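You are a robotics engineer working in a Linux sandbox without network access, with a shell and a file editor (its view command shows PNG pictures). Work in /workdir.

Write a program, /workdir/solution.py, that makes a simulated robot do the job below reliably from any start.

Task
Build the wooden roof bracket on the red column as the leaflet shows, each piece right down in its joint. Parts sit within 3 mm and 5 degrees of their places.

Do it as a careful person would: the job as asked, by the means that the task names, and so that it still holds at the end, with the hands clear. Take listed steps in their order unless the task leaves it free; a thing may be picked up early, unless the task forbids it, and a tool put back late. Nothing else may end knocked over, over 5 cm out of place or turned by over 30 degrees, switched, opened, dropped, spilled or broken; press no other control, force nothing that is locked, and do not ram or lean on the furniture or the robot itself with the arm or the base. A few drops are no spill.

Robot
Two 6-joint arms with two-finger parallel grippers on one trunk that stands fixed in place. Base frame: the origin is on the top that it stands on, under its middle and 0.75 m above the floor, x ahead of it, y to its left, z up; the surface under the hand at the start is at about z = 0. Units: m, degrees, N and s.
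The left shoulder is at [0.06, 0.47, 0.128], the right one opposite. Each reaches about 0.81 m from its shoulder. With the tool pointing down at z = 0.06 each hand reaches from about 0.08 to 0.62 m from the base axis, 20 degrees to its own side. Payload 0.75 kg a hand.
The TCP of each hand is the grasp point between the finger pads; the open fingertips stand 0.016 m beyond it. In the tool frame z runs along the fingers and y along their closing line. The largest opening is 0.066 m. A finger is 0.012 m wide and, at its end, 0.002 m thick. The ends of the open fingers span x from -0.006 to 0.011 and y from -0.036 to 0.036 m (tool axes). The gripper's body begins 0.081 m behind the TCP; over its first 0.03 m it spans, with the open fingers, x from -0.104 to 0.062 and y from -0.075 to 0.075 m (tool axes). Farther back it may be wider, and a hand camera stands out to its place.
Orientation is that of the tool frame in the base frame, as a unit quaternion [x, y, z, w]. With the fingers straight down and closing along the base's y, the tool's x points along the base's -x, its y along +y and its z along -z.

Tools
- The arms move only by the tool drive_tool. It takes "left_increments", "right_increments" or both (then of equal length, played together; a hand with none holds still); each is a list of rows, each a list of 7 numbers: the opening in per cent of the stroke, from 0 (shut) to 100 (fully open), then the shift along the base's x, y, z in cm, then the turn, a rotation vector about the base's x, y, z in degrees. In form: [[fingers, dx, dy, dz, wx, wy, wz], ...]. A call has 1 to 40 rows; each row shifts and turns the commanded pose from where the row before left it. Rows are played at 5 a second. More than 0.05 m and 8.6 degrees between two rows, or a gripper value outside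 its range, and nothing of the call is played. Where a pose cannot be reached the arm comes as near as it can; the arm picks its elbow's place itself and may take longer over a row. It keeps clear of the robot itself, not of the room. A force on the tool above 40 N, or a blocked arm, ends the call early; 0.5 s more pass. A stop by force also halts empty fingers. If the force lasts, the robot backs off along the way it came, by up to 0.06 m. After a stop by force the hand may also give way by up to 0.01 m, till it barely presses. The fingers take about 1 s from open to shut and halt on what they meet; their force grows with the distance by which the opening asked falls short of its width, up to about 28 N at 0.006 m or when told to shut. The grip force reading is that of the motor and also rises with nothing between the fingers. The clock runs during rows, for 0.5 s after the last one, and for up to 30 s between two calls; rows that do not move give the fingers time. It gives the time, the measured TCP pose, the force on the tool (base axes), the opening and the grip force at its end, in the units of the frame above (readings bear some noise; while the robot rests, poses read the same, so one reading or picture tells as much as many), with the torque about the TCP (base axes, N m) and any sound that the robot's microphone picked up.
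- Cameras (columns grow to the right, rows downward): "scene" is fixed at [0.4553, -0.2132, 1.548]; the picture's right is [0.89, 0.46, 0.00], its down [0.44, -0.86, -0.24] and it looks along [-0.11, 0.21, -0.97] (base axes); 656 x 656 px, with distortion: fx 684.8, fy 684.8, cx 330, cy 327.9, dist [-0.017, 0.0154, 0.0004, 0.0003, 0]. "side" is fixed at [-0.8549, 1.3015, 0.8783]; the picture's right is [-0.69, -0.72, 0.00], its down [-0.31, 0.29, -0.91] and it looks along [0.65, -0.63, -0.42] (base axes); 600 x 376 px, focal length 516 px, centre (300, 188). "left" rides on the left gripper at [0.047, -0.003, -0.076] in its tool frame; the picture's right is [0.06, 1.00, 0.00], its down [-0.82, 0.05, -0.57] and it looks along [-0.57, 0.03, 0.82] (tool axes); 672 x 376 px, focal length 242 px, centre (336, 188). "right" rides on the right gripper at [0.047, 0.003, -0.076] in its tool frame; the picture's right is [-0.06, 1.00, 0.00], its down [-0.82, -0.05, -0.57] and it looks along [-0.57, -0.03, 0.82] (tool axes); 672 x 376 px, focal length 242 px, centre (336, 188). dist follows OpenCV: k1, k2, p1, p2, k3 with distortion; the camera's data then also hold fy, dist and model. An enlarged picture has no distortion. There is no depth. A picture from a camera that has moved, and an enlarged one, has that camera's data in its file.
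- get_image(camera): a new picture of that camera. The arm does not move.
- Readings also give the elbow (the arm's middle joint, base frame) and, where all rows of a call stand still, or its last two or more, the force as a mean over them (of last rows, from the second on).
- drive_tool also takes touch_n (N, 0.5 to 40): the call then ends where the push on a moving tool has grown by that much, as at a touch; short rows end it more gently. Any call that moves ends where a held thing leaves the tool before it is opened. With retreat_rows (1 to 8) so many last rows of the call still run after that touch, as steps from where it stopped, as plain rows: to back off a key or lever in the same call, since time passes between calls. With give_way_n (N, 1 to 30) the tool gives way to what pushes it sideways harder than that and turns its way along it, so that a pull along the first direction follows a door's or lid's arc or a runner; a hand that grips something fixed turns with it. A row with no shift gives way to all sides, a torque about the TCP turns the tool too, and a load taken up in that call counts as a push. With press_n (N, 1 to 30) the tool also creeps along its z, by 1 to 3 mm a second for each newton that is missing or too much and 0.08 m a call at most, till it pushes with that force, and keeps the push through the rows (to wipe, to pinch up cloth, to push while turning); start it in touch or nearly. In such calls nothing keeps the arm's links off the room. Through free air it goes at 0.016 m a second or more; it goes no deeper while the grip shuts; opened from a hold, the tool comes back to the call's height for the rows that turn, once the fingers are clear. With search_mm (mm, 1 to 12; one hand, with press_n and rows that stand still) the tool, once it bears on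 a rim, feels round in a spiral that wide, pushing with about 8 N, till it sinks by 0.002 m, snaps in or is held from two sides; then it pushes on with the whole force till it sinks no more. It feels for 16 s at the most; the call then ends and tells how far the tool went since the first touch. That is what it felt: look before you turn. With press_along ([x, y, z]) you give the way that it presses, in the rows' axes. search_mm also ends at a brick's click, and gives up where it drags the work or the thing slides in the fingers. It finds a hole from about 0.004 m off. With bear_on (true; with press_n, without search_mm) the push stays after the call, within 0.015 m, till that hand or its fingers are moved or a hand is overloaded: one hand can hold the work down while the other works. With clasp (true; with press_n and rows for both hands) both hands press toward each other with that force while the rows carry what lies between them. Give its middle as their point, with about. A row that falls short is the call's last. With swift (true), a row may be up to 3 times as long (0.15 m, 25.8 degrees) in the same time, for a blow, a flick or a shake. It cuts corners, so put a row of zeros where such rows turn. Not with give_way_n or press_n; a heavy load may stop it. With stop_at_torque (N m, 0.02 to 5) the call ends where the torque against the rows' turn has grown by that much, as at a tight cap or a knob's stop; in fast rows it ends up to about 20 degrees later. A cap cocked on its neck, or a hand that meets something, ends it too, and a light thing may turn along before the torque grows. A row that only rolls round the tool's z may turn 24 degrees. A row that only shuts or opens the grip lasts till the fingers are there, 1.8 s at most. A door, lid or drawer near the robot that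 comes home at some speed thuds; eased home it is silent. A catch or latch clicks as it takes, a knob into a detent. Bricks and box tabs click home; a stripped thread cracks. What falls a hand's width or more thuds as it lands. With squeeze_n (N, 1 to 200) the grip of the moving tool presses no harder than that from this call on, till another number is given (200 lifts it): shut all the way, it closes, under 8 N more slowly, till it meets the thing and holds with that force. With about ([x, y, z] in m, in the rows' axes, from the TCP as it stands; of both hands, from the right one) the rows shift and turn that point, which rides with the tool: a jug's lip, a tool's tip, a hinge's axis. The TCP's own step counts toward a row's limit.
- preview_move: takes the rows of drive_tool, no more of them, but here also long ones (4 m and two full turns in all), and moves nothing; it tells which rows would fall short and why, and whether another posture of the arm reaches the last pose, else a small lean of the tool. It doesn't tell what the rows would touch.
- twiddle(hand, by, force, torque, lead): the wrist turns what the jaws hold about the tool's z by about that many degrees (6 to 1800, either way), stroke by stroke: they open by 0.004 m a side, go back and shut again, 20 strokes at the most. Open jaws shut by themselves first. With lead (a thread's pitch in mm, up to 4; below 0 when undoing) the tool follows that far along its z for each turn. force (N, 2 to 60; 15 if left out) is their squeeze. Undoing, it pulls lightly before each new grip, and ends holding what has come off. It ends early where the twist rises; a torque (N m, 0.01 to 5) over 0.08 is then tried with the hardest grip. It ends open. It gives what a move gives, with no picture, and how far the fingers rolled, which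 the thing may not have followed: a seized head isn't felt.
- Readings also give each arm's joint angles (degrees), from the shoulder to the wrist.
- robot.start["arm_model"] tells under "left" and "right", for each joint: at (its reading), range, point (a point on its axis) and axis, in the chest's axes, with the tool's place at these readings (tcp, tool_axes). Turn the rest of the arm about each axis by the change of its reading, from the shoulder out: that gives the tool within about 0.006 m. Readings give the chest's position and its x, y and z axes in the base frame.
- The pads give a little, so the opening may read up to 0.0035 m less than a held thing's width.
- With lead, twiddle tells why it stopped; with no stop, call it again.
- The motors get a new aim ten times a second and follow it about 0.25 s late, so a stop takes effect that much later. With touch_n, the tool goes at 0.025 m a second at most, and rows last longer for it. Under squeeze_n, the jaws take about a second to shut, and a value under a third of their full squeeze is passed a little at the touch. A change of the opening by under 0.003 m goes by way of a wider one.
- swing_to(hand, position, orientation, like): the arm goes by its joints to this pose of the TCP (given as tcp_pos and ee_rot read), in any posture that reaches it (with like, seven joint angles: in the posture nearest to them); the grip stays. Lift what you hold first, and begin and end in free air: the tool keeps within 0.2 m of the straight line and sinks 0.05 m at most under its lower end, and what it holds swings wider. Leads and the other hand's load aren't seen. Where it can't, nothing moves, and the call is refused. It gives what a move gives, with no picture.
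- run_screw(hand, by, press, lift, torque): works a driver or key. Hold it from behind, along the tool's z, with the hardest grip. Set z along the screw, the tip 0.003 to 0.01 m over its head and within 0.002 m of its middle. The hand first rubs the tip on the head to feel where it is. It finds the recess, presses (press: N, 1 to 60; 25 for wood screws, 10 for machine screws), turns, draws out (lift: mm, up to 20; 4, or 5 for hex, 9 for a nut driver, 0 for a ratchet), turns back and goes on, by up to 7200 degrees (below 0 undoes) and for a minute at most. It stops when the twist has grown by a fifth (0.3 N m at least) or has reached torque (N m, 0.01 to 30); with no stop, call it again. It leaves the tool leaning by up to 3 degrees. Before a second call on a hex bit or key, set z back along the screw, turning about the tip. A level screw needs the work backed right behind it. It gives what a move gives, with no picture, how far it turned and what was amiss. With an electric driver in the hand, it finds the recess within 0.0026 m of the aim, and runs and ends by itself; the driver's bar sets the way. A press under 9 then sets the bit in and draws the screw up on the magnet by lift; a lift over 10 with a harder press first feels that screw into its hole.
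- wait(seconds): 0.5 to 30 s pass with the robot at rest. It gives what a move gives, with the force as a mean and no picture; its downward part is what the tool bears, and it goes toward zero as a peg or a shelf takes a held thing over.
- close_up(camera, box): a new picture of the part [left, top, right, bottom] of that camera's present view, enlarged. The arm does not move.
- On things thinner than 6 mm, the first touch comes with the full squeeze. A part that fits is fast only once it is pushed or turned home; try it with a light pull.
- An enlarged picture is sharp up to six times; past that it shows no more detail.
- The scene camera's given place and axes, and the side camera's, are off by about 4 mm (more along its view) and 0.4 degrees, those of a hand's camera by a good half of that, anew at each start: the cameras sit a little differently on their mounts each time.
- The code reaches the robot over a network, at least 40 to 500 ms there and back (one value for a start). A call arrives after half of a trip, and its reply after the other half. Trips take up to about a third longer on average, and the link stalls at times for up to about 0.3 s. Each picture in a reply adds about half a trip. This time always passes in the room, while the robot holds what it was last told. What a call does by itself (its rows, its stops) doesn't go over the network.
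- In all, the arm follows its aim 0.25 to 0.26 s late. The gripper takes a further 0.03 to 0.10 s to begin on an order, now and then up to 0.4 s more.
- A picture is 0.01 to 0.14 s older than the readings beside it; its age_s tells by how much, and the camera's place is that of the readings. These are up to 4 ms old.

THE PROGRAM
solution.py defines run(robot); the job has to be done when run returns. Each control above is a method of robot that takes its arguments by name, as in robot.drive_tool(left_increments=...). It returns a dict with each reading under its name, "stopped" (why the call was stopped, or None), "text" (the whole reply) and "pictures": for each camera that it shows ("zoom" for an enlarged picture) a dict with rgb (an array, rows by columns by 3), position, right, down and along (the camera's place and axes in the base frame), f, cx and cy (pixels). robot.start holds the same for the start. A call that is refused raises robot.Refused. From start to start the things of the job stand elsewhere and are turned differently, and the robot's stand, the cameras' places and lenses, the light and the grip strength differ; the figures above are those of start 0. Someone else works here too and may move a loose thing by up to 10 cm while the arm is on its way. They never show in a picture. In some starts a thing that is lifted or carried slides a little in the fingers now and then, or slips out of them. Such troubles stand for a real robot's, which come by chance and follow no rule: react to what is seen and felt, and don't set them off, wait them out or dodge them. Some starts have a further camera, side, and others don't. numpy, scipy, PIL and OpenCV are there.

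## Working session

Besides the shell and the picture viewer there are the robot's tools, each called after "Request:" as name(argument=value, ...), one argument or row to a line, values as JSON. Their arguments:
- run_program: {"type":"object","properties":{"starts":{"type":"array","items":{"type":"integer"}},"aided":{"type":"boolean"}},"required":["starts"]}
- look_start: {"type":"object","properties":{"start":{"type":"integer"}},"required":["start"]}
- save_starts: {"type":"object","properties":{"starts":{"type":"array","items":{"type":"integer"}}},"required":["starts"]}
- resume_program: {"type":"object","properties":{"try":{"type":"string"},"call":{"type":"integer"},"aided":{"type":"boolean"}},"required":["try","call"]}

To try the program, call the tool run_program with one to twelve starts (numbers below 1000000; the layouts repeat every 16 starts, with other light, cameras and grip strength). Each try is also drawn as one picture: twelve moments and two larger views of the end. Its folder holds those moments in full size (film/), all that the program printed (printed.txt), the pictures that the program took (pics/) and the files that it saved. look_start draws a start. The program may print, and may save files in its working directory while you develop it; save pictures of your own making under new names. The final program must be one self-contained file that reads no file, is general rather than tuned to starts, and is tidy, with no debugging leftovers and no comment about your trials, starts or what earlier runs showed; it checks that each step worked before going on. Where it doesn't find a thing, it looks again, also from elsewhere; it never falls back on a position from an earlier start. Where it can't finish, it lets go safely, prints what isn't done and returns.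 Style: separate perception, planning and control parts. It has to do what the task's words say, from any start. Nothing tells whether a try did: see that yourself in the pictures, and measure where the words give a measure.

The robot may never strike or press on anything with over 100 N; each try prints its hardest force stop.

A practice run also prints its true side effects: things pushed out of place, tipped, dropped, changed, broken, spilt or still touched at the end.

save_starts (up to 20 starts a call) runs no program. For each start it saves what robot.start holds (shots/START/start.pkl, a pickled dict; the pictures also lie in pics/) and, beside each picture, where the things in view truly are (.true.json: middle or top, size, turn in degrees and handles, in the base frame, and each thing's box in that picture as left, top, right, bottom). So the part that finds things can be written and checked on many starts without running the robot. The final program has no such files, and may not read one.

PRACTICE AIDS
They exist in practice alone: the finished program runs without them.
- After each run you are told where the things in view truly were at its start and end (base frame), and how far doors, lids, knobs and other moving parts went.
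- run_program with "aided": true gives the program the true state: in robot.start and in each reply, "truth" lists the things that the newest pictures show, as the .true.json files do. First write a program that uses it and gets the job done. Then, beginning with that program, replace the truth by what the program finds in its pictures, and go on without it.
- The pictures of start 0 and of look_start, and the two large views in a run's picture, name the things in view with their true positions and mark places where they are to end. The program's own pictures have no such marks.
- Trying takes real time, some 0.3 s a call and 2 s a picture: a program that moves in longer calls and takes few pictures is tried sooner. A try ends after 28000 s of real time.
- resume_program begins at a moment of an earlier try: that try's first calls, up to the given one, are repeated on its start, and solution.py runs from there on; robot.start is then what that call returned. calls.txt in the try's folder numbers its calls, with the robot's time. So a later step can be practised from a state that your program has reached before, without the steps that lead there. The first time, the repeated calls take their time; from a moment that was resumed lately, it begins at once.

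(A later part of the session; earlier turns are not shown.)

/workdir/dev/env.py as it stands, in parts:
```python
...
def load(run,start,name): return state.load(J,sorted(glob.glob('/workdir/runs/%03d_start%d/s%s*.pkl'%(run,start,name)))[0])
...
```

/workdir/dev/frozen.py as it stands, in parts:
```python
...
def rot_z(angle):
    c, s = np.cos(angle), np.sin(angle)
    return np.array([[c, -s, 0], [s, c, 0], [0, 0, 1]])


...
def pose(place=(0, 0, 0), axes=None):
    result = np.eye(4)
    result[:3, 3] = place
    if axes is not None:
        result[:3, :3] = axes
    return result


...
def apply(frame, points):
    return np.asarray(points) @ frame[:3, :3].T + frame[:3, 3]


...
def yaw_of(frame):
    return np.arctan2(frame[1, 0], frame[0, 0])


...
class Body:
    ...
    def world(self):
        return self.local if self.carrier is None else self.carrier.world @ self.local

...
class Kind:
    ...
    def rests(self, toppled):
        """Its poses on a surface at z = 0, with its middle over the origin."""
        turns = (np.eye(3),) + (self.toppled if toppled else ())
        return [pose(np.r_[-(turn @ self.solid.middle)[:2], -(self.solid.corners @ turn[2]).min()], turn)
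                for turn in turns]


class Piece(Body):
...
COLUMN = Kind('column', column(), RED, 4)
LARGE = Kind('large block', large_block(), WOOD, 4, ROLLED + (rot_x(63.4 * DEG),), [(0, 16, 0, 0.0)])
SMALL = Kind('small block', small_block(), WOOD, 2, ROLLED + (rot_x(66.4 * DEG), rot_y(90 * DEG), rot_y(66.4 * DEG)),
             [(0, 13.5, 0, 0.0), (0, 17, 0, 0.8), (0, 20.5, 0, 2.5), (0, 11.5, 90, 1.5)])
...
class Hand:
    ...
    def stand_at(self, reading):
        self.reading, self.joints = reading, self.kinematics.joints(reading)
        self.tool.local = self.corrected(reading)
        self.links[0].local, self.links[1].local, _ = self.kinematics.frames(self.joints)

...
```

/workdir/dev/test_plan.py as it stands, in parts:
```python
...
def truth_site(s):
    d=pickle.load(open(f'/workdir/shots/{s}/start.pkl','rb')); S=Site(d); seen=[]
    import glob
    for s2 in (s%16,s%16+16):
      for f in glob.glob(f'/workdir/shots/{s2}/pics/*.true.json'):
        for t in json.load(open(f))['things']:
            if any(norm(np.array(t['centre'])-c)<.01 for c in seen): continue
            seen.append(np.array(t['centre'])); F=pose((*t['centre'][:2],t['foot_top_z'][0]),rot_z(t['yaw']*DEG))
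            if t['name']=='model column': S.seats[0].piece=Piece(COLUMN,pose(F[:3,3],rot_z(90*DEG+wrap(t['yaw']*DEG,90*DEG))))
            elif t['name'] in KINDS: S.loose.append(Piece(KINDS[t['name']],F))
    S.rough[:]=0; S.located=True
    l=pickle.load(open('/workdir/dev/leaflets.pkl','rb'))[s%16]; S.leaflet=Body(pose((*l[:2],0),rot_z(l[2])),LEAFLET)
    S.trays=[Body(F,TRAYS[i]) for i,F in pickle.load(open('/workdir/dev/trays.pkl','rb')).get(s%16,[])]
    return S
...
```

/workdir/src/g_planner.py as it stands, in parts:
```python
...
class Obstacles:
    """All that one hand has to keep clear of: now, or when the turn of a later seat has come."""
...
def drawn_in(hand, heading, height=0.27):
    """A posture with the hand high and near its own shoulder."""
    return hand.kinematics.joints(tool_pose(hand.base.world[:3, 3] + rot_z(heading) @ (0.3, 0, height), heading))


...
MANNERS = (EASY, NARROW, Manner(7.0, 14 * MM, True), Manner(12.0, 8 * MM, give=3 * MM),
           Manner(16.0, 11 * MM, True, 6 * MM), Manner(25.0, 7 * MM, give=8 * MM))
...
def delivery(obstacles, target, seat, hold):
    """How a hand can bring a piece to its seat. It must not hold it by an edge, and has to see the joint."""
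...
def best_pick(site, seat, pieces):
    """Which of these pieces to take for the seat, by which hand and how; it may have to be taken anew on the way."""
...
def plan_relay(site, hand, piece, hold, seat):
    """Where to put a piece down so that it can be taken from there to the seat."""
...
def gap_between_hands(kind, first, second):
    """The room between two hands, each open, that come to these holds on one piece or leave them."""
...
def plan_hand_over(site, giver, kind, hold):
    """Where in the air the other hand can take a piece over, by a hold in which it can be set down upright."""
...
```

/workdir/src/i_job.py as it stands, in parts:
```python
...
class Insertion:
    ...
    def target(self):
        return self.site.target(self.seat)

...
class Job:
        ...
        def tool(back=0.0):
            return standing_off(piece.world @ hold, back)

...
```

```bash
cd /workdir; cat > /tmp/t2.py <<'EOF'
import sys; sys.path.insert(0,'/workdir/dev')
from test_plan import *
import g_planner
for s in map(int,sys.argv[1:]):
  for kname,seatno in (('small block',4),('large block',1),('short green arm',2),('long blue arm',9),('green beam',14)):
    S=truth_site(s)
    for h in S.hands: h.stand_at(h.kinematics.tool(drawn_in(h,h.outward*20*DEG)))
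    for seat in S.seats[1:seatno]:
        p=[q for q in S.loose if q.kind is seat.kind][-1]; S.loose.remove(p)
        seat.piece=Piece(seat.kind,seat.home); seat.piece.carrier=seat.carrier.piece
    seat=S.seats[seatno]; kind=seat.kind
    piece=[q for q in S.loose if q.kind is kind][0]
    place=piece.world[:3,3].copy(); yaw=yaw_of(piece.world)
    for n,rest in enumerate(kind.rests(True)[1:]):
        piece.local=pose(place,rot_z(yaw))@rest
        t=time.time(); p=best_pick(S,seat,[piece]); txt='%d %s rest %d: '%(s,kname,n)
        if p:
            h=p.hand
            direct=delivery(Obstacles(S,h),S.target(seat),seat,p.hold)
            rel=plan_relay(S,h,piece,p.hold,seat); ho=plan_hand_over(S,h,kind,p.hold)
            txt+='%s cost %.1f m%d toolz %s direct %.1f relay %.1f handover %.1f'%(h.side,p.cost,MANNERS.index(p.manner),p.hold[:3,2],direct.cost,rel.cost,ho.cost)
            if ho: txt+=' taker z %s y %s pad %s gap %.1f'%(ho.hold[:3,2],ho.hold[:3,1],apply(ho.hold,PAD)/MM,gap_between_hands(kind,p.hold,ho.hold)/MM)
        else: txt+='NONE'
        print(txt,'%.1fs'%(time.time()-t),flush=True)
EOF
(timeout 500 python3 /tmp/t2.py 0 > /tmp/p1.txt 2>&1 &) ; timeout 500 python3 /tmp/t2.py 6 > /tmp/p2.txt 2>&1; sleep 10; cat /tmp/p1.txt /tmp/p2.txt
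```

```text
0 small block rest 0: right cost 9.9 m0 toolz [-0. -1. -0.] direct inf relay inf handover 3.2 taker z [ 0.  0. -1.] y [0. 1. 0.] pad [ 0.   0.  13.5] gap 9.0 4.4s
0 small block rest 1: right cost 9.3 m0 toolz [0. 0. 1.] direct inf relay inf handover 4.2 taker z [-0. -0. -1.] y [ 1. -0.  0.] pad [-0.   0.  11.5] gap 13.9 5.8s
0 small block rest 2: right cost 14.6 m2 toolz [ 0.    0.64 -0.77] direct 2.3 relay 2.4 handover inf 2.1s
0 small block rest 3: right cost 4.3 m0 toolz [ 0.64  0.   -0.77] direct 1.2 relay 2.4 handover inf 1.7s
0 small block rest 4: right cost 3.9 m0 toolz [ 0.5   0.   -0.87] direct 1.2 relay 2.4 handover inf 1.5s
0 large block rest 0: right cost 6.2 m0 toolz [-0.41  0.   -0.91] direct 2.6 relay 2.2 handover inf 1.3s
0 large block rest 1: right cost 9.5 m0 toolz [-0.26  0.    0.97] direct inf relay inf handover 2.3 taker z [-0.   -0.17 -0.98] y [ 1. -0.  0.] pad [ 0.  0. 16.] gap 27.1 8.6s
0 large block rest 2: right cost 4.5 m0 toolz [ 0.5   0.   -0.87] direct 1.4 relay 2.2 handover inf 1.3s
0 short green arm rest 0: left cost 9.9 m0 toolz [ 0. -1.  0.] direct inf relay inf handover 2.3 taker z [ 0.17  0.   -0.98] y [0. 1. 0.] pad [-43.   0.  12.] gap 36.0 4.3s
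0 short green arm rest 1: left cost 9.9 m0 toolz [0. 0. 1.] direct inf relay inf handover 2.6 taker z [ 0.34  0.   -0.94] y [0. 1. 0.] pad [-43.   0.  12.] gap 57.8 4.7s
0 long blue arm rest 0: left cost 9.8 m0 toolz [ 0. -1.  0.] direct inf relay inf handover 2.3 taker z [ 0.34  0.   -0.94] y [0. 1. 0.] pad [-23.   0.  12.] gap 18.3 6.3s
0 long blue arm rest 1: left cost 9.8 m0 toolz [0. 0. 1.] direct inf relay inf handover 2.4 taker z [ 0.34  0.   -0.94] y [0. 1. 0.] pad [-23.   0.  12.] gap 25.9 4.9s
0 green beam rest 0: left cost 9.0 m0 toolz [-0.26 -0.97 -0.  ] direct inf relay inf handover 2.3 taker z [ 0.17  0.   -0.98] y [0. 1. 0.] pad [-28.   0.  12.] gap 30.5 4.7s
0 green beam rest 1: left cost 9.0 m0 toolz [0.26 0.   0.97] direct inf relay inf handover 2.6 taker z [-0.  0. -1.] y [-0. -1.  0.] pad [28. -0. 12.] gap 40.0 3.3s
6 small block rest 0: right cost 9.2 m0 toolz [-0. -1. -0.] direct inf relay inf handover 3.2 taker z [ 0.  0. -1.] y [0. 1. 0.] pad [ 0.   0.  13.5] gap 9.0 5.3s
6 small block rest 1: right cost 9.2 m0 toolz [0. 0. 1.] direct inf relay inf handover 2.6 taker z [-0.  0. -1.] y [-0. -1.  0.] pad [ 0.   0.  13.5] gap 14.3 9.7s
6 small block rest 2: right cost 6.2 m0 toolz [-0.   -0.41 -0.91] direct 1.7 relay 1.6 handover inf 1.6s
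6 small block rest 3: right cost 3.9 m0 toolz [ 0.64  0.   -0.77] direct 0.9 relay 1.7 handover inf 1.7s
6 small block rest 4: right cost 3.3 m0 toolz [ 0.34  0.   -0.94] direct 0.9 relay 1.6 handover inf 1.8s
6 large block rest 0: right cost 3.8 m0 toolz [ 0.64  0.   -0.77] direct 1.0 relay 1.7 handover inf 1.2s
6 large block rest 1: right cost 9.2 m0 toolz [0. 0. 1.] direct inf relay inf handover 2.4 taker z [-0. -0. -1.] y [ 1. -0.  0.] pad [-0.  0. 16.] gap 26.5 5.6s
6 large block rest 2: right cost 3.3 m0 toolz [ 0.34  0.   -0.94] direct 0.9 relay 1.7 handover inf 1.2s
6 short green arm rest 0: left cost 9.4 m0 toolz [ 0. -1.  0.] direct inf relay inf handover 2.7 taker z [-0.17  0.   -0.98] y [-0. -1.  0.] pad [43. -0. 12.] gap 40.6 6.8s
6 short green arm rest 1: left cost 9.2 m0 toolz [0. 0. 1.] direct inf relay inf handover 2.5 taker z [ 0.34  0.   -0.94] y [0. 1. 0.] pad [-43.   0.  12.] gap 57.8 4.7s
6 long blue arm rest 0: left cost 9.9 m0 toolz [ 0. -1. -0.] direct inf relay inf handover 2.4 taker z [-0.34  0.   -0.94] y [-0. -1.  0.] pad [23. -0. 12.] gap 18.3 5.8s
6 long blue arm rest 1: left cost 9.8 m0 toolz [0. 0. 1.] direct inf relay inf handover 2.5 taker z [ 0.  0. -1.] y [0. 1. 0.] pad [-23.   0.  12.] gap 31.4 4.7s
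6 green beam rest 0: left cost 9.5 m0 toolz [ 0. -1. -0.] direct inf relay inf handover 2.4 taker z [-0.34  0.   -0.94] y [-0. -1.  0.] pad [28. -0. 12.] gap 23.1 4.9s
6 green beam rest 1: left cost 9.4 m0 toolz [0. 0. 1.] direct inf relay inf handover 2.6 taker z [ 0.34  0.   -0.94] y [0. 1. 0.] pad [-28.   0.  12.] gap 34.4 6.2s
```

Request:
run_program(
  starts=[35,42,43,46,44,45,34,37],
  aided=true,
)

```text
start 35: the program ran to its end; ended at 1207 s after 1208 calls; force stops 0; side effects: none; picture: runs/032_start35/film.png
truly, at the start (base frame, m): model column middle [0.193, -0.005, 0.047], turned 2.0 degrees; large block middle [0.084, -0.277, 0.017], turned 52.0 degrees; short green arm middle [0.296, 0.308, 0.018], turned -3.0 degrees; short blue arm middle [0.219, 0.181, 0.018], turned -13.0 degrees; small block middle [0.34, -0.035, 0.01], turned -6.0 degrees; small block middle [0.541, -0.303, 0.01], turned 20.0 degrees; small block middle [0.414, -0.049, 0.01], turned -7.0 degrees; small block middle [0.353, -0.429, 0.014], turned 24.0 degrees; long green arm middle [0.291, 0.217, 0.018], turned -3.0 degrees; long blue arm middle [0.298, 0.354, 0.018], turned -3.0 degrees; small block middle [0.175, -0.551, 0.01], turned -150.0 degrees; small block middle [0.097, -0.132, 0.01], turned -57.0 degrees; small block middle [0.197, -0.148, 0.01], turned -95.0 degrees; small block middle [0.328, -0.087, 0.01], turned 88.0 degrees; green beam middle [0.286, 0.125, 0.015], turned -3.0 degrees; blue beam middle [0.293, 0.263, 0.015], turned -3.0 degrees
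truly, at the end (base frame, m): model column middle [0.193, -0.005, 0.047], turned 2.0 degrees; large block middle [0.193, -0.005, 0.102], turned 92.0 degrees; short green arm middle [0.193, -0.005, 0.12], turned -88.0 degrees; short blue arm middle [0.193, -0.005, 0.12], turned 2.0 degrees; small block middle [0.142, -0.006, 0.138], turned 2.0 degrees; small block middle [0.282, -0.002, 0.172], turned 2.0 degrees; small block middle [0.196, -0.093, 0.172], turned -88.0 degrees; small block middle [0.191, 0.085, 0.172], turned 92.0 degrees; long green arm middle [0.193, -0.004, 0.154], turned -88.0 degrees; long blue arm middle [0.193, -0.004, 0.154], turned 2.0 degrees; small block middle [0.104, -0.007, 0.172], turned 2.0 degrees; small block middle [0.195, -0.056, 0.138], turned -88.0 degrees; small block middle [0.192, 0.046, 0.138], turned -88.0 degrees; small block middle [0.244, -0.003, 0.138], turned 2.0 degrees; green beam middle [0.193, -0.005, 0.185], turned -88.0 degrees; blue beam middle [0.193, -0.005, 0.185], turned 2.0 degrees
Setback: the short green arm has shifted in the fingers.
Setback: the long green arm is not where it was.
Setback: the long green arm has shifted in the fingers.
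Setback: the long green arm is not down in its joint.
Setback: the small block does not go into its joint.
Setback: the small block does not go into its joint.
Setback: the small block does not go into its joint.
The bracket is built.
built 15 calls 1208 real s 1884

start 42: the program ran to its end; ended at 409 s after 131 calls; force stops 0; side effects: none; picture: runs/032_start42/film.png
truly, at the start (base frame, m): model column middle [0.36, -0.041, 0.047], turned 105.0 degrees; large block middle [0.271, -0.306, 0.021], turned 106.0 degrees; short green arm middle [0.34, 0.393, 0.018], turned -8.0 degrees; short blue arm middle [0.292, 0.346, 0.018], turned 178.0 degrees; small block middle [0.34, -0.326, 0.014], turned 39.0 degrees; small block middle [0.519, -0.458, 0.01], turned 58.0 degrees; small block middle [0.476, -0.051, 0.01], turned 5.0 degrees; small block middle [0.563, -0.228, 0.01], turned 93.0 degrees; long green arm middle [0.328, 0.302, 0.018], turned -8.0 degrees; long blue arm middle [0.347, 0.438, 0.018], turned -8.0 degrees; small block middle [0.445, -0.217, 0.014], turned 74.0 degrees; small block middle [0.117, -0.144, 0.01], turned 59.0 degrees; small block middle [0.193, -0.376, 0.01], turned 58.0 degrees; small block middle [0.212, 0.112, 0.01], turned 165.0 degrees; green beam middle [0.315, 0.211, 0.015], turned -8.0 degrees; blue beam middle [0.377, 0.496, 0.011], turned -16.0 degrees
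truly, at the end (base frame, m): model column middle [0.36, -0.041, 0.047], turned 105.0 degrees; large block middle [0.345, -0.341, 0.03], turned -159.0 degrees; short green arm middle [0.34, 0.393, 0.018], turned -8.0 degrees; short blue arm middle [0.292, 0.346, 0.018], turned 178.0 degrees; small block middle [0.342, -0.323, 0.015], turned 23.0 degrees; small block middle [0.519, -0.458, 0.01], turned 58.0 degrees; small block middle [0.476, -0.051, 0.01], turned 5.0 degrees; small block middle [0.563, -0.228, 0.01], turned 93.0 degrees; long green arm middle [0.328, 0.302, 0.018], turned -8.0 degrees; long blue arm middle [0.347, 0.438, 0.018], turned -8.0 degrees; small block middle [0.445, -0.217, 0.014], turned 74.0 degrees; small block middle [0.117, -0.144, 0.01], turned 59.0 degrees; small block middle [0.193, -0.376, 0.01], turned 58.0 degrees; small block middle [0.212, 0.112, 0.01], turned 165.0 degrees; green beam middle [0.315, 0.211, 0.015], turned -8.0 degrees; blue beam middle [0.377, 0.496, 0.011], turned -16.0 degrees
Setback: the right arm was stopped: stopped in row 10 (right hand): the held thing left the tool; the commanded pose is now the measured one.
Setback: the small block is not where it was.
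Setback: the large block is not where it was.
Setback: the large block is not where it was.
Setback: the large block is not where it was.
Setback: the large block is not where it was.
Setback: the large block is not where it was.
Setback: the large block is not where it was.
Setback: the large block is not where it was.
Setback: the large block is not where it was.
Setback: the large block is not where it was.
Setback: the large block is not where it was.
Setback: the large block is not where it was.
Setback: the large block is not where it was.
Setback: the large block is not where it was.
Not in place: large block, short green arm, short blue arm, small block, small block, small block, small block, long green arm, long blue arm, small block, small block, small block, small block, green beam, blue beam
built 0 calls 131 real s 455

start 43: the program ran to its end; ended at 1064 s after 692 calls; force stops 0; side effects: none; picture: runs/032_start43/film.png
truly, at the start (base frame, m): model column middle [0.326, 0.2, 0.047], turned -89.0 degrees; large block middle [0.46, 0.188, 0.017], turned 37.0 degrees; short green arm middle [0.284, 0.618, 0.018], turned -25.0 degrees; short blue arm middle [0.39, 0.442, 0.018], turned -4.0 degrees; small block middle [0.345, -0.161, 0.014], turned -14.0 degrees; small block middle [0.163, -0.021, 0.01], turned 95.0 degrees; small block middle [0.131, -0.279, 0.01], turned 126.0 degrees; small block middle [0.257, -0.28, 0.01], turned -180.0 degrees; long green arm middle [0.325, 0.483, 0.018], turned 2.0 degrees; long blue arm middle [0.31, 0.725, 0.014], turned -165.0 degrees; small block middle [0.369, -0.316, 0.01], turned 110.0 degrees; small block middle [0.646, -0.104, 0.01], turned 40.0 degrees; small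 block middle [0.202, 0.179, 0.01], turned -94.0 degrees; small block middle [0.361, 0.102, 0.01], turned -179.0 degrees; green beam middle [0.248, 0.314, 0.011], turned -180.0 degrees; blue beam middle [0.323, 0.529, 0.015], turned 2.0 degrees
truly, at the end (base frame, m): model column middle [0.326, 0.2, 0.047], turned -89.0 degrees; large block middle [0.326, 0.2, 0.102], turned 1.0 degrees; short green arm middle [0.326, 0.2, 0.12], turned 91.0 degrees; short blue arm middle [0.326, 0.2, 0.12], turned 1.0 degrees; small block middle [0.275, 0.199, 0.138], turned 1.0 degrees; small block middle [0.377, 0.201, 0.138], turned 1.0 degrees; small block middle [0.416, 0.202, 0.172], turned -179.0 degrees; small block middle [0.325, 0.288, 0.172], turned -89.0 degrees; long green arm middle [0.326, 0.2, 0.154], turned -89.0 degrees; long blue arm middle [0.326, 0.2, 0.154], turned -179.0 degrees; small block middle [0.329, 0.11, 0.172], turned 91.0 degrees; small block middle [0.237, 0.198, 0.172], turned -179.0 degrees; small block middle [0.327, 0.149, 0.138], turned -89.0 degrees; small block middle [0.325, 0.25, 0.138], turned -89.0 degrees; green beam middle [0.327, 0.2, 0.185], turned 91.0 degrees; blue beam middle [0.326, 0.2, 0.185], turned 1.0 degrees
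Setback: the small block is not where it was.
The bracket is built.
built 15 calls 692 real s 1403

start 46: the program ran to its end; ended at 795 s after 680 calls; force stops 1, the hardest at 49 N; side effects: none; picture: runs/032_start46/film.png
truly, at the start (base frame, m): model column middle [0.21, 0.039, 0.047], turned -156.0 degrees; large block middle [0.365, -0.341, 0.021], turned 10.0 degrees; short green arm middle [0.282, 0.514, 0.014], turned -6.0 degrees; short blue arm middle [0.297, 0.225, 0.018], turned 1.0 degrees; small block middle [0.416, -0.09, 0.01], turned -75.0 degrees; small block middle [0.126, -0.287, 0.01], turned 74.0 degrees; small block middle [0.247, -0.114, 0.01], turned -7.0 degrees; small block middle [0.257, -0.465, 0.01], turned 81.0 degrees; long green arm middle [0.297, 0.271, 0.018], turned 1.0 degrees; long blue arm middle [0.295, 0.409, 0.018], turned 1.0 degrees; small block middle [0.15, -0.368, 0.01], turned -33.0 degrees; small block middle [0.073, -0.122, 0.01], turned -144.0 degrees; small block middle [0.171, -0.1, 0.01], turned 175.0 degrees; small block middle [0.317, -0.48, 0.01], turned 7.0 degrees; green beam middle [0.298, 0.179, 0.015], turned 1.0 degrees; blue beam middle [0.296, 0.317, 0.015], turned 1.0 degrees
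truly, at the end (base frame, m): model column middle [0.21, 0.039, 0.047], turned -156.0 degrees; large block middle [0.211, 0.039, 0.102], turned 113.0 degrees; short green arm middle [0.211, 0.038, 0.12], turned -67.0 degrees; short blue arm middle [0.211, 0.038, 0.12], turned -157.0 degrees; small block middle [0.177, 0.118, 0.172], turned -67.0 degrees; small block middle [0.248, -0.046, 0.172], turned 113.0 degrees; small block middle [0.191, 0.085, 0.138], turned -67.0 degrees; small block middle [0.295, 0.071, 0.172], turned -156.0 degrees; long green arm middle [0.212, 0.036, 0.154], turned -67.0 degrees; long blue arm middle [0.212, 0.036, 0.154], turned 23.0 degrees; small block middle [0.131, 0.0, 0.172], turned 24.0 degrees; small block middle [0.258, 0.057, 0.138], turned -157.0 degrees; small block middle [0.231, -0.008, 0.138], turned -66.0 degrees; small block middle [0.164, 0.017, 0.138], turned 23.0 degrees; green beam middle [0.213, 0.034, 0.185], turned -66.0 degrees; blue beam middle [0.213, 0.035, 0.185], turned -156.0 degrees
Setback: the right arm was stopped: stopped in row 8 (right hand): the force on the tool passed its limit at 49 N (the readings are from after the stop); the commanded pose is now the measured one.
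Setback: the small block has shifted in the fingers.
The bracket is built.
built 15 calls 680 real s 1202

start 44: the program ran to its end; ended at 853 s after 710 calls; force stops 0; side effects: none; picture: runs/032_start44/film.png
truly, at the start (base frame, m): model column middle [0.317, -0.005, 0.047], turned -97.0 degrees; large block middle [0.359, -0.214, 0.021], turned 92.0 degrees; short green arm middle [0.355, 0.364, 0.018], turned 0.0 degrees; short blue arm middle [0.355, 0.226, 0.018], turned 0.0 degrees; small block middle [0.169, -0.367, 0.01], turned 2.0 degrees; small block middle [0.454, 0.014, 0.01], turned 69.0 degrees; small block middle [0.431, 0.081, 0.01], turned -147.0 degrees; small block middle [0.525, -0.408, 0.01], turned -23.0 degrees; long green arm middle [0.355, 0.272, 0.018], turned 0.0 degrees; long blue arm middle [0.355, 0.513, 0.014], turned 147.0 degrees; small block middle [0.426, -0.052, 0.01], turned -74.0 degrees; small block middle [0.583, -0.253, 0.01], turned -22.0 degrees; small block middle [0.282, -0.37, 0.014], turned 21.0 degrees; small block middle [0.466, -0.111, 0.01], turned 165.0 degrees; green beam middle [0.355, 0.18, 0.015], turned 0.0 degrees; blue beam middle [0.355, 0.318, 0.015], turned 0.0 degrees
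truly, at the end (base frame, m): model column middle [0.317, -0.005, 0.047], turned -97.0 degrees; large block middle [0.317, -0.005, 0.102], turned 84.0 degrees; short green arm middle [0.317, -0.004, 0.12], turned -97.0 degrees; short blue arm middle [0.317, -0.005, 0.12], turned -7.0 degrees; small block middle [0.405, -0.016, 0.172], turned 173.0 degrees; small block middle [0.266, 0.001, 0.138], turned 173.0 degrees; small block middle [0.323, 0.046, 0.138], turned 83.0 degrees; small block middle [0.328, 0.083, 0.172], turned 83.0 degrees; long green arm middle [0.317, -0.005, 0.154], turned -97.0 degrees; long blue arm middle [0.317, -0.005, 0.154], turned 173.0 degrees; small block middle [0.311, -0.055, 0.138], turned -97.0 degrees; small block middle [0.228, 0.006, 0.172], turned -7.0 degrees; small block middle [0.306, -0.094, 0.172], turned 83.0 degrees; small block middle [0.368, -0.011, 0.138], turned 173.0 degrees; green beam middle [0.317, -0.005, 0.185], turned -97.0 degrees; blue beam middle [0.317, -0.005, 0.185], turned -7.0 degrees
The bracket is built.
built 15 calls 710 real s 1230

start 45: the program ran to its end; ended at 877 s after 597 calls; force stops 0; side effects: none; picture: runs/032_start45/film.png
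truly, at the start (base frame, m): model column middle [0.325, 0.038, 0.047], turned 4.0 degrees; large block middle [0.164, -0.257, 0.017], turned -110.0 degrees; short green arm middle [0.313, 0.402, 0.018], turned 18.0 degrees; short blue arm middle [0.337, 0.212, 0.018], turned -2.0 degrees; small block middle [0.403, -0.105, 0.01], turned 53.0 degrees; small block middle [0.378, -0.472, 0.01], turned 10.0 degrees; small block middle [0.511, -0.27, 0.01], turned 106.0 degrees; small block middle [0.073, -0.325, 0.01], turned -157.0 degrees; long green arm middle [0.339, 0.258, 0.018], turned -2.0 degrees; long blue arm middle [0.425, 0.515, 0.014], turned -27.0 degrees; small block middle [0.437, -0.463, 0.01], turned -96.0 degrees; small block middle [0.334, -0.085, 0.01], turned -29.0 degrees; small block middle [0.275, -0.382, 0.014], turned 93.0 degrees; small block middle [0.11, -0.138, 0.01], turned 66.0 degrees; green beam middle [0.336, 0.166, 0.015], turned -2.0 degrees; blue beam middle [0.34, 0.304, 0.015], turned -2.0 degrees
truly, at the end (base frame, m): model column middle [0.325, 0.038, 0.047], turned 4.0 degrees; large block middle [0.325, 0.038, 0.102], turned -87.0 degrees; short green arm middle [0.325, 0.038, 0.12], turned -87.0 degrees; short blue arm middle [0.326, 0.038, 0.12], turned 3.0 degrees; small block middle [0.323, 0.089, 0.138], turned 93.0 degrees; small block middle [0.329, -0.051, 0.172], turned 92.0 degrees; small block middle [0.414, 0.042, 0.172], turned 2.0 degrees; small block middle [0.236, 0.034, 0.172], turned 2.0 degrees; long green arm middle [0.325, 0.038, 0.154], turned -88.0 degrees; long blue arm middle [0.325, 0.038, 0.154], turned 2.0 degrees; small block middle [0.322, 0.127, 0.172], turned 92.0 degrees; small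 block middle [0.328, -0.013, 0.138], turned -88.0 degrees; small block middle [0.275, 0.036, 0.138], turned 2.0 degrees; small block middle [0.376, 0.04, 0.138], turned -177.0 degrees; green beam middle [0.326, 0.038, 0.185], turned 92.0 degrees; blue beam middle [0.325, 0.038, 0.185], turned 2.0 degrees
The bracket is built.
built 15 calls 597 real s 1214

start 34: the program ran to its end; ended at 945 s after 667 calls; force stops 0; side effects: none; picture: runs/032_start34/film.png
truly, at the start (base frame, m): model column middle [0.328, -0.041, 0.047], turned -94.0 degrees; large block middle [0.28, -0.224, 0.021], turned -122.0 degrees; short green arm middle [0.355, 0.364, 0.018], turned 0.0 degrees; short blue arm middle [0.359, 0.521, 0.014], turned -171.0 degrees; small block middle [0.167, -0.266, 0.01], turned 51.0 degrees; small block middle [0.444, -0.443, 0.01], turned -155.0 degrees; small block middle [0.541, -0.299, 0.01], turned 70.0 degrees; small block middle [0.06, -0.083, 0.01], turned 154.0 degrees; long green arm middle [0.345, 0.218, 0.018], turned 2.0 degrees; long blue arm middle [0.355, 0.41, 0.018], turned 0.0 degrees; small block middle [0.49, -0.361, 0.01], turned -112.0 degrees; small block middle [0.439, -0.217, 0.014], turned 130.0 degrees; small block middle [0.386, -0.277, 0.014], turned 48.0 degrees; small block middle [0.431, -0.124, 0.01], turned -172.0 degrees; green beam middle [0.187, 0.135, 0.011], turned -20.0 degrees; blue beam middle [0.355, 0.318, 0.015], turned 0.0 degrees
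truly, at the end (base frame, m): model column middle [0.328, -0.041, 0.047], turned -94.0 degrees; large block middle [0.328, -0.041, 0.102], turned -94.0 degrees; short green arm middle [0.328, -0.041, 0.12], turned -94.0 degrees; short blue arm middle [0.328, -0.041, 0.12], turned 176.0 degrees; small block middle [0.379, -0.045, 0.138], turned -4.0 degrees; small block middle [0.417, -0.047, 0.172], turned 176.0 degrees; small block middle [0.335, 0.048, 0.172], turned 85.0 degrees; small block middle [0.322, -0.129, 0.172], turned 86.0 degrees; long green arm middle [0.328, -0.041, 0.154], turned -94.0 degrees; long blue arm middle [0.328, -0.041, 0.154], turned -4.0 degrees; small block middle [0.239, -0.034, 0.172], turned -4.0 degrees; small block middle [0.277, -0.037, 0.138], turned -4.0 degrees; small block middle [0.332, 0.009, 0.138], turned 86.0 degrees; small block middle [0.325, -0.092, 0.138], turned 86.0 degrees; green beam middle [0.329, -0.041, 0.185], turned -94.0 degrees; blue beam middle [0.329, -0.041, 0.185], turned -4.0 degrees
The bracket is built.
built 15 calls 667 real s 1300

start 37: the program ran to its end; ended at 977 s after 759 calls; force stops 0; side effects: none; picture: runs/032_start37/film.png
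truly, at the start (base frame, m): model column middle [0.342, -0.006, 0.047], turned -87.0 degrees; large block middle [0.142, -0.091, 0.017], turned -147.0 degrees; short green arm middle [0.423, 0.265, 0.018], turned 161.0 degrees; short blue arm middle [0.289, 0.116, 0.014], turned -167.0 degrees; small block middle [0.336, -0.307, 0.014], turned 61.0 degrees; small block middle [0.126, -0.176, 0.01], turned 45.0 degrees; small block middle [0.547, -0.352, 0.01], turned 56.0 degrees; small block middle [0.516, -0.269, 0.01], turned 9.0 degrees; long green arm middle [0.375, 0.521, 0.014], turned -178.0 degrees; long blue arm middle [0.355, 0.41, 0.018], turned 0.0 degrees; small block middle [0.357, -0.12, 0.01], turned 109.0 degrees; small block middle [0.318, -0.225, 0.014], turned 135.0 degrees; small block middle [0.205, -0.418, 0.01], turned -175.0 degrees; small block middle [0.456, -0.024, 0.01], turned -146.0 degrees; green beam middle [0.165, 0.211, 0.011], turned -79.0 degrees; blue beam middle [0.361, 0.358, 0.015], turned 173.0 degrees
truly, at the end (base frame, m): model column middle [0.342, -0.006, 0.047], turned -87.0 degrees; large block middle [0.342, -0.006, 0.102], turned -87.0 degrees; short green arm middle [0.343, -0.006, 0.12], turned 93.0 degrees; short blue arm middle [0.343, -0.006, 0.12], turned -177.0 degrees; small block middle [0.292, -0.008, 0.138], turned 3.0 degrees; small block middle [0.348, -0.094, 0.172], turned 93.0 degrees; small block middle [0.339, 0.083, 0.172], turned 93.0 degrees; small block middle [0.432, -0.001, 0.172], turned 3.0 degrees; long green arm middle [0.343, -0.005, 0.154], turned 93.0 degrees; long blue arm middle [0.343, -0.006, 0.154], turned 3.0 degrees; small block middle [0.341, 0.045, 0.138], turned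 93.0 degrees; small block middle [0.394, -0.003, 0.138], turned 3.0 degrees; small block middle [0.254, -0.01, 0.172], turned 3.0 degrees; small block middle [0.346, -0.057, 0.138], turned 93.0 degrees; green beam middle [0.344, -0.006, 0.185], turned -87.0 degrees; blue beam middle [0.344, -0.006, 0.185], turned -177.0 degrees
Setback: the left arm was stopped: stopped in row 11 (left hand): the held thing left the tool; the commanded pose is now the measured one.
The bracket is built.
built 15 calls 759 real s 1372
```

```bash
cd /workdir; cut -c1-220 runs/032_start42/log.txt | head -70
```

```text
c3 travel left off [0.1 -0.2 4.8]
c5 travel right off [-2.6 -0.5 10.4]
c13 v1 FOUND 15 missing {} tilted []
c13 PICK right large block [263.9 -300.3 20.5] cost 3.3 tool z [ 9.9 0. -56.4] pad [0. 0. 16.] manner 0 t 18
c14 travel right off [-0.7 -2.8 1.2]
c15 v2 F r d[-6 6 1] t[0 0 -2] loose 0.86
c17 v3 loose 0.84
c21 v4 inhand 0.85 pad [0.8 0. 16. ] axis z [10.4 0.1 -56.3] w 55.2
c21 FIT right 1 large block [353.4 -34.1 85. ] cost 1.0
c22 TEXT right joints allow a turn about the tool's z of: [130.0, -210.0] | stopped in row 10 (right hand): the held thing left the tool; the commanded pose is now the measured one
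c22 SETBACK the right arm was stopped: stopped in row 10 (right hand): the held thing left the tool; the commanded pose is now the measured one
c25 travel right off [1.9 -1.8 15.4]
c33 v5 FOUND 15 missing {} tilted [('large block', 180)]
c33 PICK right small block [333.5 -320.6 13.8] cost 30.8 tool z [-11.6 2.9 -56. ] pad [0. 0. 11.5] manner 4 t 61
c34 travel right off [-3.1 -2.8 5. ]
c35 v6 F r d[-3 1 -11] t[0 3 -2] loose 0.50
c37 v7 FAILED loose 0.32
c37 SETBACK the small block is not where it was
c39 travel right off [3.5 -2.3 -0.2]
c43 v8 FOUND 14 missing {'small block': 1} tilted [('large block', 180)]
c43 PICK right large block [338.5 -334.8 19.8] cost 9.3 tool z [0. 0. 57.3] pad [0. 0. 13.] manner 0 t 90
c44 travel right off [0.1 -2.6 2.1]
c45 v9 F FAILED r d[-5 4 -5] t[0 2 -2] loose 0.36
c45 SETBACK the large block is not where it was
c46 travel right off [3.6 -1.1 -0.5]
c50 v10 FOUND 14 missing {'small block': 1} tilted [('large block', 180)]
c50 PICK right large block [337.9 -334.6 19. ] cost 9.3 tool z [0. 0. 57.3] pad [0. 0. 13.] manner 0 t 110
c51 travel right off [1.6 -3.7 5.5]
c52 v11 F FAILED r d[-5 4 -4] t[0 1 -2] loose 0.41
c52 SETBACK the large block is not where it was
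c53 travel right off [1. 0.3 -3.5]
c57 v12 FOUND 14 missing {'small block': 1} tilted [('large block', 179)]
c57 PICK right large block [336.9 -332.3 18.9] cost 9.5 tool z [14.8 0. 55.3] pad [-0.9 0. 13.1] manner 0 t 132
c58 travel right off [1.4 -1.1 -0.3]
c59 v13 F FAILED r d[-4 2 -8] t[0 3 -2] loose 0.45
c59 SETBACK the large block is not where it was
c60 travel right off [0.8 -2.7 0.4]
c64 v14 FOUND 14 missing {'small block': 1} tilted [('large block', 180)]
c64 PICK right large block [337.8 -334.7 18.9] cost 9.5 tool z [14.8 0. 55.3] pad [-0.9 0. 13.1] manner 0 t 156
c65 travel right off [-2.2 -1.9 3.2]
c66 v15 F FAILED r d[-5 5 -3] t[0 1 -2] loose 0.35
c66 SETBACK the large block is not where it was
c67 travel right off [0.5 -0.9 -2. ]
c71 v16 FOUND 14 missing {'small block': 1} tilted [('large block', 180)]
c71 PICK right large block [337.8 -334.6 18.9] cost 9.5 tool z [-0. -14.8 55.3] pad [0. 0.9 13.1] manner 0 t 181
c72 travel right off [-0.4 -3.8 0.7]
c73 v17 F FAILED r d[-5 4 -5] t[0 1 -2] loose 0.46
c73 SETBACK the large block is not where it was
c74 travel right off [1.6 -1.2 -0.1]
c78 v18 FOUND 14 missing {'small block': 1} tilted [('large block', 180)]
c78 PICK right large block [337.8 -334.7 18.9] cost 9.6 tool z [-0. -14.8 55.3] pad [0. 0.9 13.1] manner 0 t 206
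c79 travel right off [2.5 -0.9 2.3]
c80 v19 F FAILED r d[-5 5 -4] t[0 1 -2] loose 0.31
c80 SETBACK the large block is not where it was
c81 travel right off [-2. 0.7 -3.5]
c85 v20 FOUND 14 missing {'small block': 1} tilted [('large block', 180)]
c85 PICK right large block [337.8 -334.6 18.9] cost 9.6 tool z [-0. -14.8 55.3] pad [0. 0.9 13.1] manner 0 t 227
c86 travel right off [0.3 1.7 1.6]
c87 v21 F FAILED r d[-4 3 -7] t[0 2 -2] loose 0.24
c87 SETBACK the large block is not where it was
c88 travel right off [3.7 -1.5 -1.3]
c92 v22 FOUND 14 missing {'small block': 1} tilted [('large block', 179)]
c92 PICK right large block [337.2 -332.5 18.7] cost 9.7 tool z [14.8 0. 55.3] pad [-0.9 0. 13.1] manner 0 t 250
c93 travel right off [1.2 -2.7 -0.3]
c94 v23 F FAILED r d[-5 4 -6] t[0 2 -2] loose 0.49
c94 SETBACK the large block is not where it was
c95 travel right off [-1. 1.1 -2.5]
c99 v24 FOUND 14 missing {'small block': 1} tilted [('large block', 180)]
c99 PICK right large block [337.8 -334.6 18.9] cost 9.7 tool z [0. 0. 57.3] pad [0. 0. 13.] manner 0 t 274
c100 travel right off [0.4 1.6 1.5]
```

```bash
cd /workdir; grep -E "SETBACK|PICK|PUT|FIT|END|SEAT|TEXT" runs/032_start46/log.txt | cut -c1-230
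```

```text
c13 PICK right large block [364.6 -345. 20.5] cost 3.3 tool z [ 9.9 0. -56.4] pad [0. 0. 16.] manner 0 t 11
c22 FIT right 1 large block [209.3 37.5 85. ] cost 1.0
c65 v12 built 0.94 SEAT [0.1 -0.1 0.3 -0. 0. 0.3] 0.95 each 234/251 762/800 L[-0. 0. 0.3]
c65 PICK left short green arm [282. 512.2 14. ] cost 3.6 tool z [ 0. 0. -57.3] pad [-43. 0. 12.] manner 0 t 76
c74 FIT left 2 short green arm [209.3 37.6 106.3] cost 0.9
c93 v20 built 0.95 SEAT [0.2 -0.1 0.1 -0.1 0.1 0.1] 0.95 each 152/174 346/354 394/410 L[-0.3 -0.3 -0.2]
c93 PICK left short blue arm [297.3 223.9 18. ] cost 3.4 tool z [ 9.9 0. -56.4] pad [-43. 0. 12.] manner 0 t 117
c101 FIT left 3 short blue arm [209.3 37.3 106. ] cost 1.1
c132 v30 built 0.92 SEAT [0.2 -0. 0. 1.5 0. 0.1] 0.92 each 126/148 242/253 182/198 389/419 L[-0.2 -0.1 -0.1]
c132 PICK right small block [168.6 -104.3 8.2] cost 2.6 tool z [ 0. 0. -57.3] pad [0. 0. 13.5] manner 0 t 159
c142 FIT right 4 small block [229.8 -9.2 128. ] cost 0.9
c170 v39 built 0.95 SEAT [-0.3 -0.1 0.1 0.1 -0.2 1.3] 0.97 each 111/123 177/181 243/259 325/348 324/331 L[-0.4 -0.4 -0.4]
c170 PICK right small block [246.3 -116.2 10. ] cost 2.9 tool z [19.6 0. -53.8] pad [0. 0. 13.5] manner 0 t 208
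c178 FIT right 5 small block [188.7 84.2 128. ] cost 1.1
c225 v51 built 0.97 SEAT [-0.1 0.1 0.1 -0.4 -0.3 -0.3] 0.97 each 88/89 162/165 134/138 193/206 109/112 324/330 L[0.3 0.2 -0.1]
c225 PICK right small block [ 70.7 -123.8 9.7] cost 3.3 tool z [19.6 0. -53.8] pad [0. 0. 13.5] manner 0 t 258
c233 FIT right 6 small block [256.4 57.4 127.7] cost 1.1
c249 v59 built 0.98 SEAT [-0.3 -0.2 0.1 -0.2 0.2 0.4] 0.96 each 28/28 159/159 125/129 178/185 160/162 193/195 330/339 L[-0. 0.1 -0.4]
c249 PICK right small block [314.8 -483.1 10. ] cost 3.2 tool z [ 0. 0. -57.3] pad [0. 0. 13.5] manner 0 t 284
c258 FIT right 7 small block [162.7 17.5 128.1] cost 1.0
c288 v68 built 0.98 SEAT [0.3 0.2 0.3 -0.1 0. -0.2] 0.98 each 111/120 203/205 178/183 185/188 196/201 227/231 91/92 333/336 L[0.6 -0.1 -0.2]
c288 PICK left long green arm [296.3 272.8 16.1] cost 3.5 tool z [ 0. 0. -57.3] pad [-23. 0. 12.] manner 0 t 327
c297 FIT left 8 long green arm [209.9 37.2 140.2] cost 1.0
c321 v76 built 0.91 SEAT [-0.7 -0.1 0.2 0.4 0. 0. ] 0.86 each 62/66 152/172 93/103 118/119 105/107 127/139 119/127 213/227 418/485 L[-0.4 -0. -0.1]
c321 PICK left long blue arm [296.7 411. 17.4] cost 3.8 tool z [ 9.9 0. -56.4] pad [-23. 0. 12.] manner 0 t 371
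c329 FIT left 9 long blue arm [209.2 36.5 140.2] cost 1.2
c366 v86 built 0.95 SEAT [-0.4 -0.2 0. -0.5 0. 0.1] 0.97 each 80/84 150/160 71/73 95/100 138/145 75/83 106/109 129/140 467/495 432/441 L[-0.3 -0.2 -0.3]
c366 PICK right small block [124.1 -289.2 10. ] cost 3.2 tool z [ 0. 0. -57.3] pad [0. 0. 13.5] manner 0 t 419
c375 FIT right 10 small block [245.2 -45.6 162.1] cost 0.9
c402 v95 built 0.96 SEAT [-0.5 0.1 0.2 -0.1 -0.3 -0.3] 0.97 each 102/114 61/64 14/14 40/40 88/94 1/1 35/36 41/42 234/247 150/150 329/336 L[-0.5 -0.6 -0.2]
c402 PICK left small block [414.9 -92.6 10. ] cost 3.7 tool z [28.6 0. -49.6] pad [0. 0. 13.5] manner 0 t 463
c416 FIT left 11 small block [173.6 117. 162.9] cost 0.7
c497 v115 built 0.94 SEAT [0.1 -0.3 0. -0.1 -0.7 0.2] 0.94 each 73/73 22/26 2/2 56/61 18/18 90/94 89/91 45/48 219/246 261/268 45/50 322/340 L[-0.4 -0.6 -0.2]
c497 PICK right small block [254.3 -468.7 9.8] cost 3.8 tool z [28.6 0. -49.6] pad [0. 0. 13.5] manner 0 t 547
c506 FIT right 12 small block [292.1 70.4 162.7] cost 1.2
c526 v124 built 0.88 SEAT [-0.6 -0.1 0. -2.9 0.2 0.4] 0.90 each 0/0 24/54 40/44 51/73 3/3 53/57 69/80 6/7 134/134 203/228 80/85 0/0 287/315 L[0. 0.4 0.7]
c526 PICK right small block [148. -370.7 10. ] cost 18.4 tool z [-0. -23.3 -52.3] pad [0. 0. 11.5] manner 3 t 584
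c533 TEXT right joints allow a turn about the tool's z of: [170.0, -170.0] | stops so far: 1, the hardest at 49 N | stopped in row 8 (right hand): the force on the tool passed its limit at 49 N (the readings are from after the sto
c533 SETBACK the right arm was stopped: stopped in row 8 (right hand): the force on the tool passed its limit at 49 N (the readings are from after the stop); the commanded pose is now the measured one
c534 PICK right small block [148. -370.7 10. ] cost 17.5 tool z [ 4.9 -25.2 -51.2] pad [-1.5 -5.8 11.5] manner 2 t 601
c544 FIT right 13 small block [128.1 0.5 162.3] cost 2.7
c546 SETBACK the small block has shifted in the fingers
c546 PUT right
c556 PICK right small block [359.9 -272.2 14. ] cost 3.2 tool z [ 9.9 0. -56.4] pad [0. 0. 13.5] manner 0 t 636
c564 FIT right 13 small block [128.8 0.2 161.7] cost 0.9
c597 v140 built 0.93 SEAT [0.4 0.2 -0. -2.1 0.2 -0.2] 0.92 each 101/122 100/102 79/87 60/80 34/35 62/63 36/36 97/105 227/233 260/282 97/98 0/0 0/0 315/340 L[-0.5 0.2 -0.6]
c597 PICK left green beam [293. 178.6 13.3] cost 2.7 tool z [ 9.9 0. -56.4] pad [-28. 0. 12.] manner 0 t 681
c610 FIT left 14 green beam [209.2 37.3 174. ] cost 0.7
c638 v149 built 0.91 SEAT [-1.2 0.3 0. 0.5 0.1 -0. ] 0.83 each 38/43 54/62 19/21 49/53 75/75 46/48 64/66 67/72 191/200 213/213 113/117 53/56 119/128 217/250 403/483 L[-0.4 0.4 0.5]
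c638 PICK left blue beam [292.7 318.2 13.7] cost 3.5 tool z [ 9.9 0. -56.4] pad [-28. 0. 12.] manner 0 t 733
c647 FIT left 15 blue beam [210.1 35.3 174.1] cost 0.9
c678 v159 built 0.91 SEAT [-0.2 0.2 0.3 -2.6 0.1 0. ] 0.98 each 45/48 39/62 50/50 55/69 81/93 50/65 110/119 48/62 123/125 211/247 130/138 69/78 63/64 103/112 350/376 497/503 L[0.3 -0.3 0.2]
c680 END cpu 91.077124062 built 15 t 794.7
```

```bash
cd /workdir; python3 - <<'EOF'
import pickle,numpy as np
T=pickle.load(open('runs/032_start46/truth.pkl','rb'))
print(len(T)); print(T[-1][0]); 
for t in T[-1][1][:3]: print(t)
last={}
for c,th in T:
    cur={}
    for t in th:
        if t['name'] in('model column','large block','short green arm','short blue arm','long green arm','long blue arm','green beam','blue beam') and np.hypot(t['centre'][0]-.21,t['centre'][1]-.039)<.012: cur[t['name']]=np.array(t['centre'])*1000
    ch=[k for k in cur if k not in last or np.abs(cur[k]-last[k]).max()>0.45 and cur[k][2]<last[k][2]+1 and last[k][2]-cur[k][2]<2]
    if ch: print(c,{k:np.round(cur[k],1).tolist() for k in ch})
    for k in cur:
        if k in ch or k not in last or abs(cur[k][2]-last[k][2])>=1: last[k]=cur[k]
EOF
```

```text
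680
680
{'name': 'model column', 'centre': [0.21, 0.039, 0.047], 'size': [0.13, 0.13, 0.094], 'yaw': -156.0, 'tilt': 0, 'foot_top_z': [0.0, 0.094]}
{'name': 'large block', 'centre': [0.211, 0.039, 0.102], 'size': [0.056, 0.056, 0.033], 'yaw': 113.0, 'tilt': 0, 'foot_top_z': [0.085, 0.118]}
{'name': 'short green arm', 'centre': [0.211, 0.038, 0.12], 'size': [0.124, 0.016, 0.028], 'yaw': -67.0, 'tilt': 0, 'foot_top_z': [0.106, 0.134]}
1 {'model column': [210.0, 39.0, 47.0]}
23 {'large block': [210.0, 44.0, 143.0]}
25 {'large block': [210.0, 44.0, 142.0]}
27 {'large block': [211.0, 39.0, 121.0]}
31 {'large block': [209.0, 39.0, 113.0]}
32 {'large block': [210.0, 38.0, 113.0]}
33 {'large block': [209.0, 39.0, 113.0]}
34 {'large block': [210.0, 39.0, 113.0]}
36 {'large block': [211.0, 39.0, 113.0]}
38 {'large block': [210.0, 39.0, 113.0]}
42 {'large block': [209.0, 39.0, 113.0]}
43 {'large block': [211.0, 39.0, 113.0]}
44 {'large block': [209.0, 39.0, 113.0]}
47 {'large block': [211.0, 39.0, 113.0]}
48 {'large block': [210.0, 38.0, 113.0]}
79 {'short green arm': [215.0, 39.0, 145.0]}
83 {'short green arm': [211.0, 39.0, 135.0]}
86 {'large block': [211.0, 39.0, 102.0]}
87 {'short green arm': [211.0, 39.0, 126.0]}
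102 {'short blue arm': [209.0, 40.0, 181.0]}
104 {'short blue arm': [209.0, 40.0, 180.0]}
108 {'short blue arm': [211.0, 39.0, 146.0]}
110 {'short blue arm': [210.0, 41.0, 143.0]}
112 {'short blue arm': [210.0, 39.0, 144.0]}
115 {'short blue arm': [210.0, 39.0, 144.0]}
117 {'short blue arm': [210.0, 40.0, 144.0]}
124 {'short blue arm': [210.0, 40.0, 135.0]}
125 {'short green arm': [210.0, 40.0, 120.0]}
128 {'short green arm': [211.0, 39.0, 120.0]}
129 {'short blue arm': [210.0, 39.0, 120.0]}
243 {'short blue arm': [211.0, 39.0, 120.0]}
282 {'short blue arm': [210.0, 39.0, 120.0]}
299 {'long green arm': [205.0, 43.0, 206.0]}
303 {'long green arm': [209.0, 41.0, 166.0]}
304 {'long green arm': [210.0, 41.0, 166.0]}
308 {'long green arm': [211.0, 39.0, 165.0]}
310 {'long green arm': [210.0, 40.0, 165.0]}
311 {'long green arm': [211.0, 39.0, 165.0]}
316 {'long green arm': [211.0, 38.0, 157.0]}
317 {'long green arm': [211.0, 38.0, 156.0]}
333 {'long blue arm': [211.0, 38.0, 187.0]}
335 {'long blue arm': [211.0, 39.0, 186.0]}
345 {'long green arm': [211.0, 39.0, 154.0], 'long blue arm': [211.0, 39.0, 164.0]}
354 {'long blue arm': [211.0, 38.0, 168.0]}
358 {'long green arm': [211.0, 38.0, 154.0]}
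361 {'long green arm': [211.0, 37.0, 154.0]}
362 {'long blue arm': [212.0, 37.0, 156.0]}
363 {'long green arm': [211.0, 38.0, 154.0]}
432 {'long green arm': [211.0, 37.0, 154.0]}
433 {'long blue arm': [212.0, 38.0, 155.0]}
435 {'short green arm': [211.0, 38.0, 120.0], 'short blue arm': [211.0, 38.0, 120.0], 'long green arm': [212.0, 36.0, 154.0], 'long blue arm': [212.0, 36.0, 154.0]}
456 {'long green arm': [213.0, 36.0, 154.0], 'long blue arm': [213.0, 36.0, 154.0]}
494 {'short blue arm': [211.0, 38.0, 120.0]}
593 {'long green arm': [212.0, 36.0, 154.0]}
609 {'long blue arm': [212.0, 36.0, 154.0]}
612 {'green beam': [209.0, 45.0, 231.0]}
616 {'green beam': [215.0, 33.0, 203.0]}
621 {'green beam': [213.0, 35.0, 197.0]}
623 {'green beam': [213.0, 35.0, 196.0]}
634 {'long blue arm': [213.0, 36.0, 154.0]}
635 {'long blue arm': [212.0, 36.0, 154.0], 'green beam': [213.0, 35.0, 185.0]}
649 {'blue beam': [208.0, 40.0, 242.0]}
651 {'blue beam': [208.0, 39.0, 242.0]}
654 {'blue beam': [212.0, 36.0, 216.0]}
657 {'blue beam': [213.0, 36.0, 209.0]}
673 {'green beam': [213.0, 34.0, 185.0], 'blue beam': [214.0, 34.0, 188.0]}
674 {'blue beam': [214.0, 34.0, 187.0]}
```

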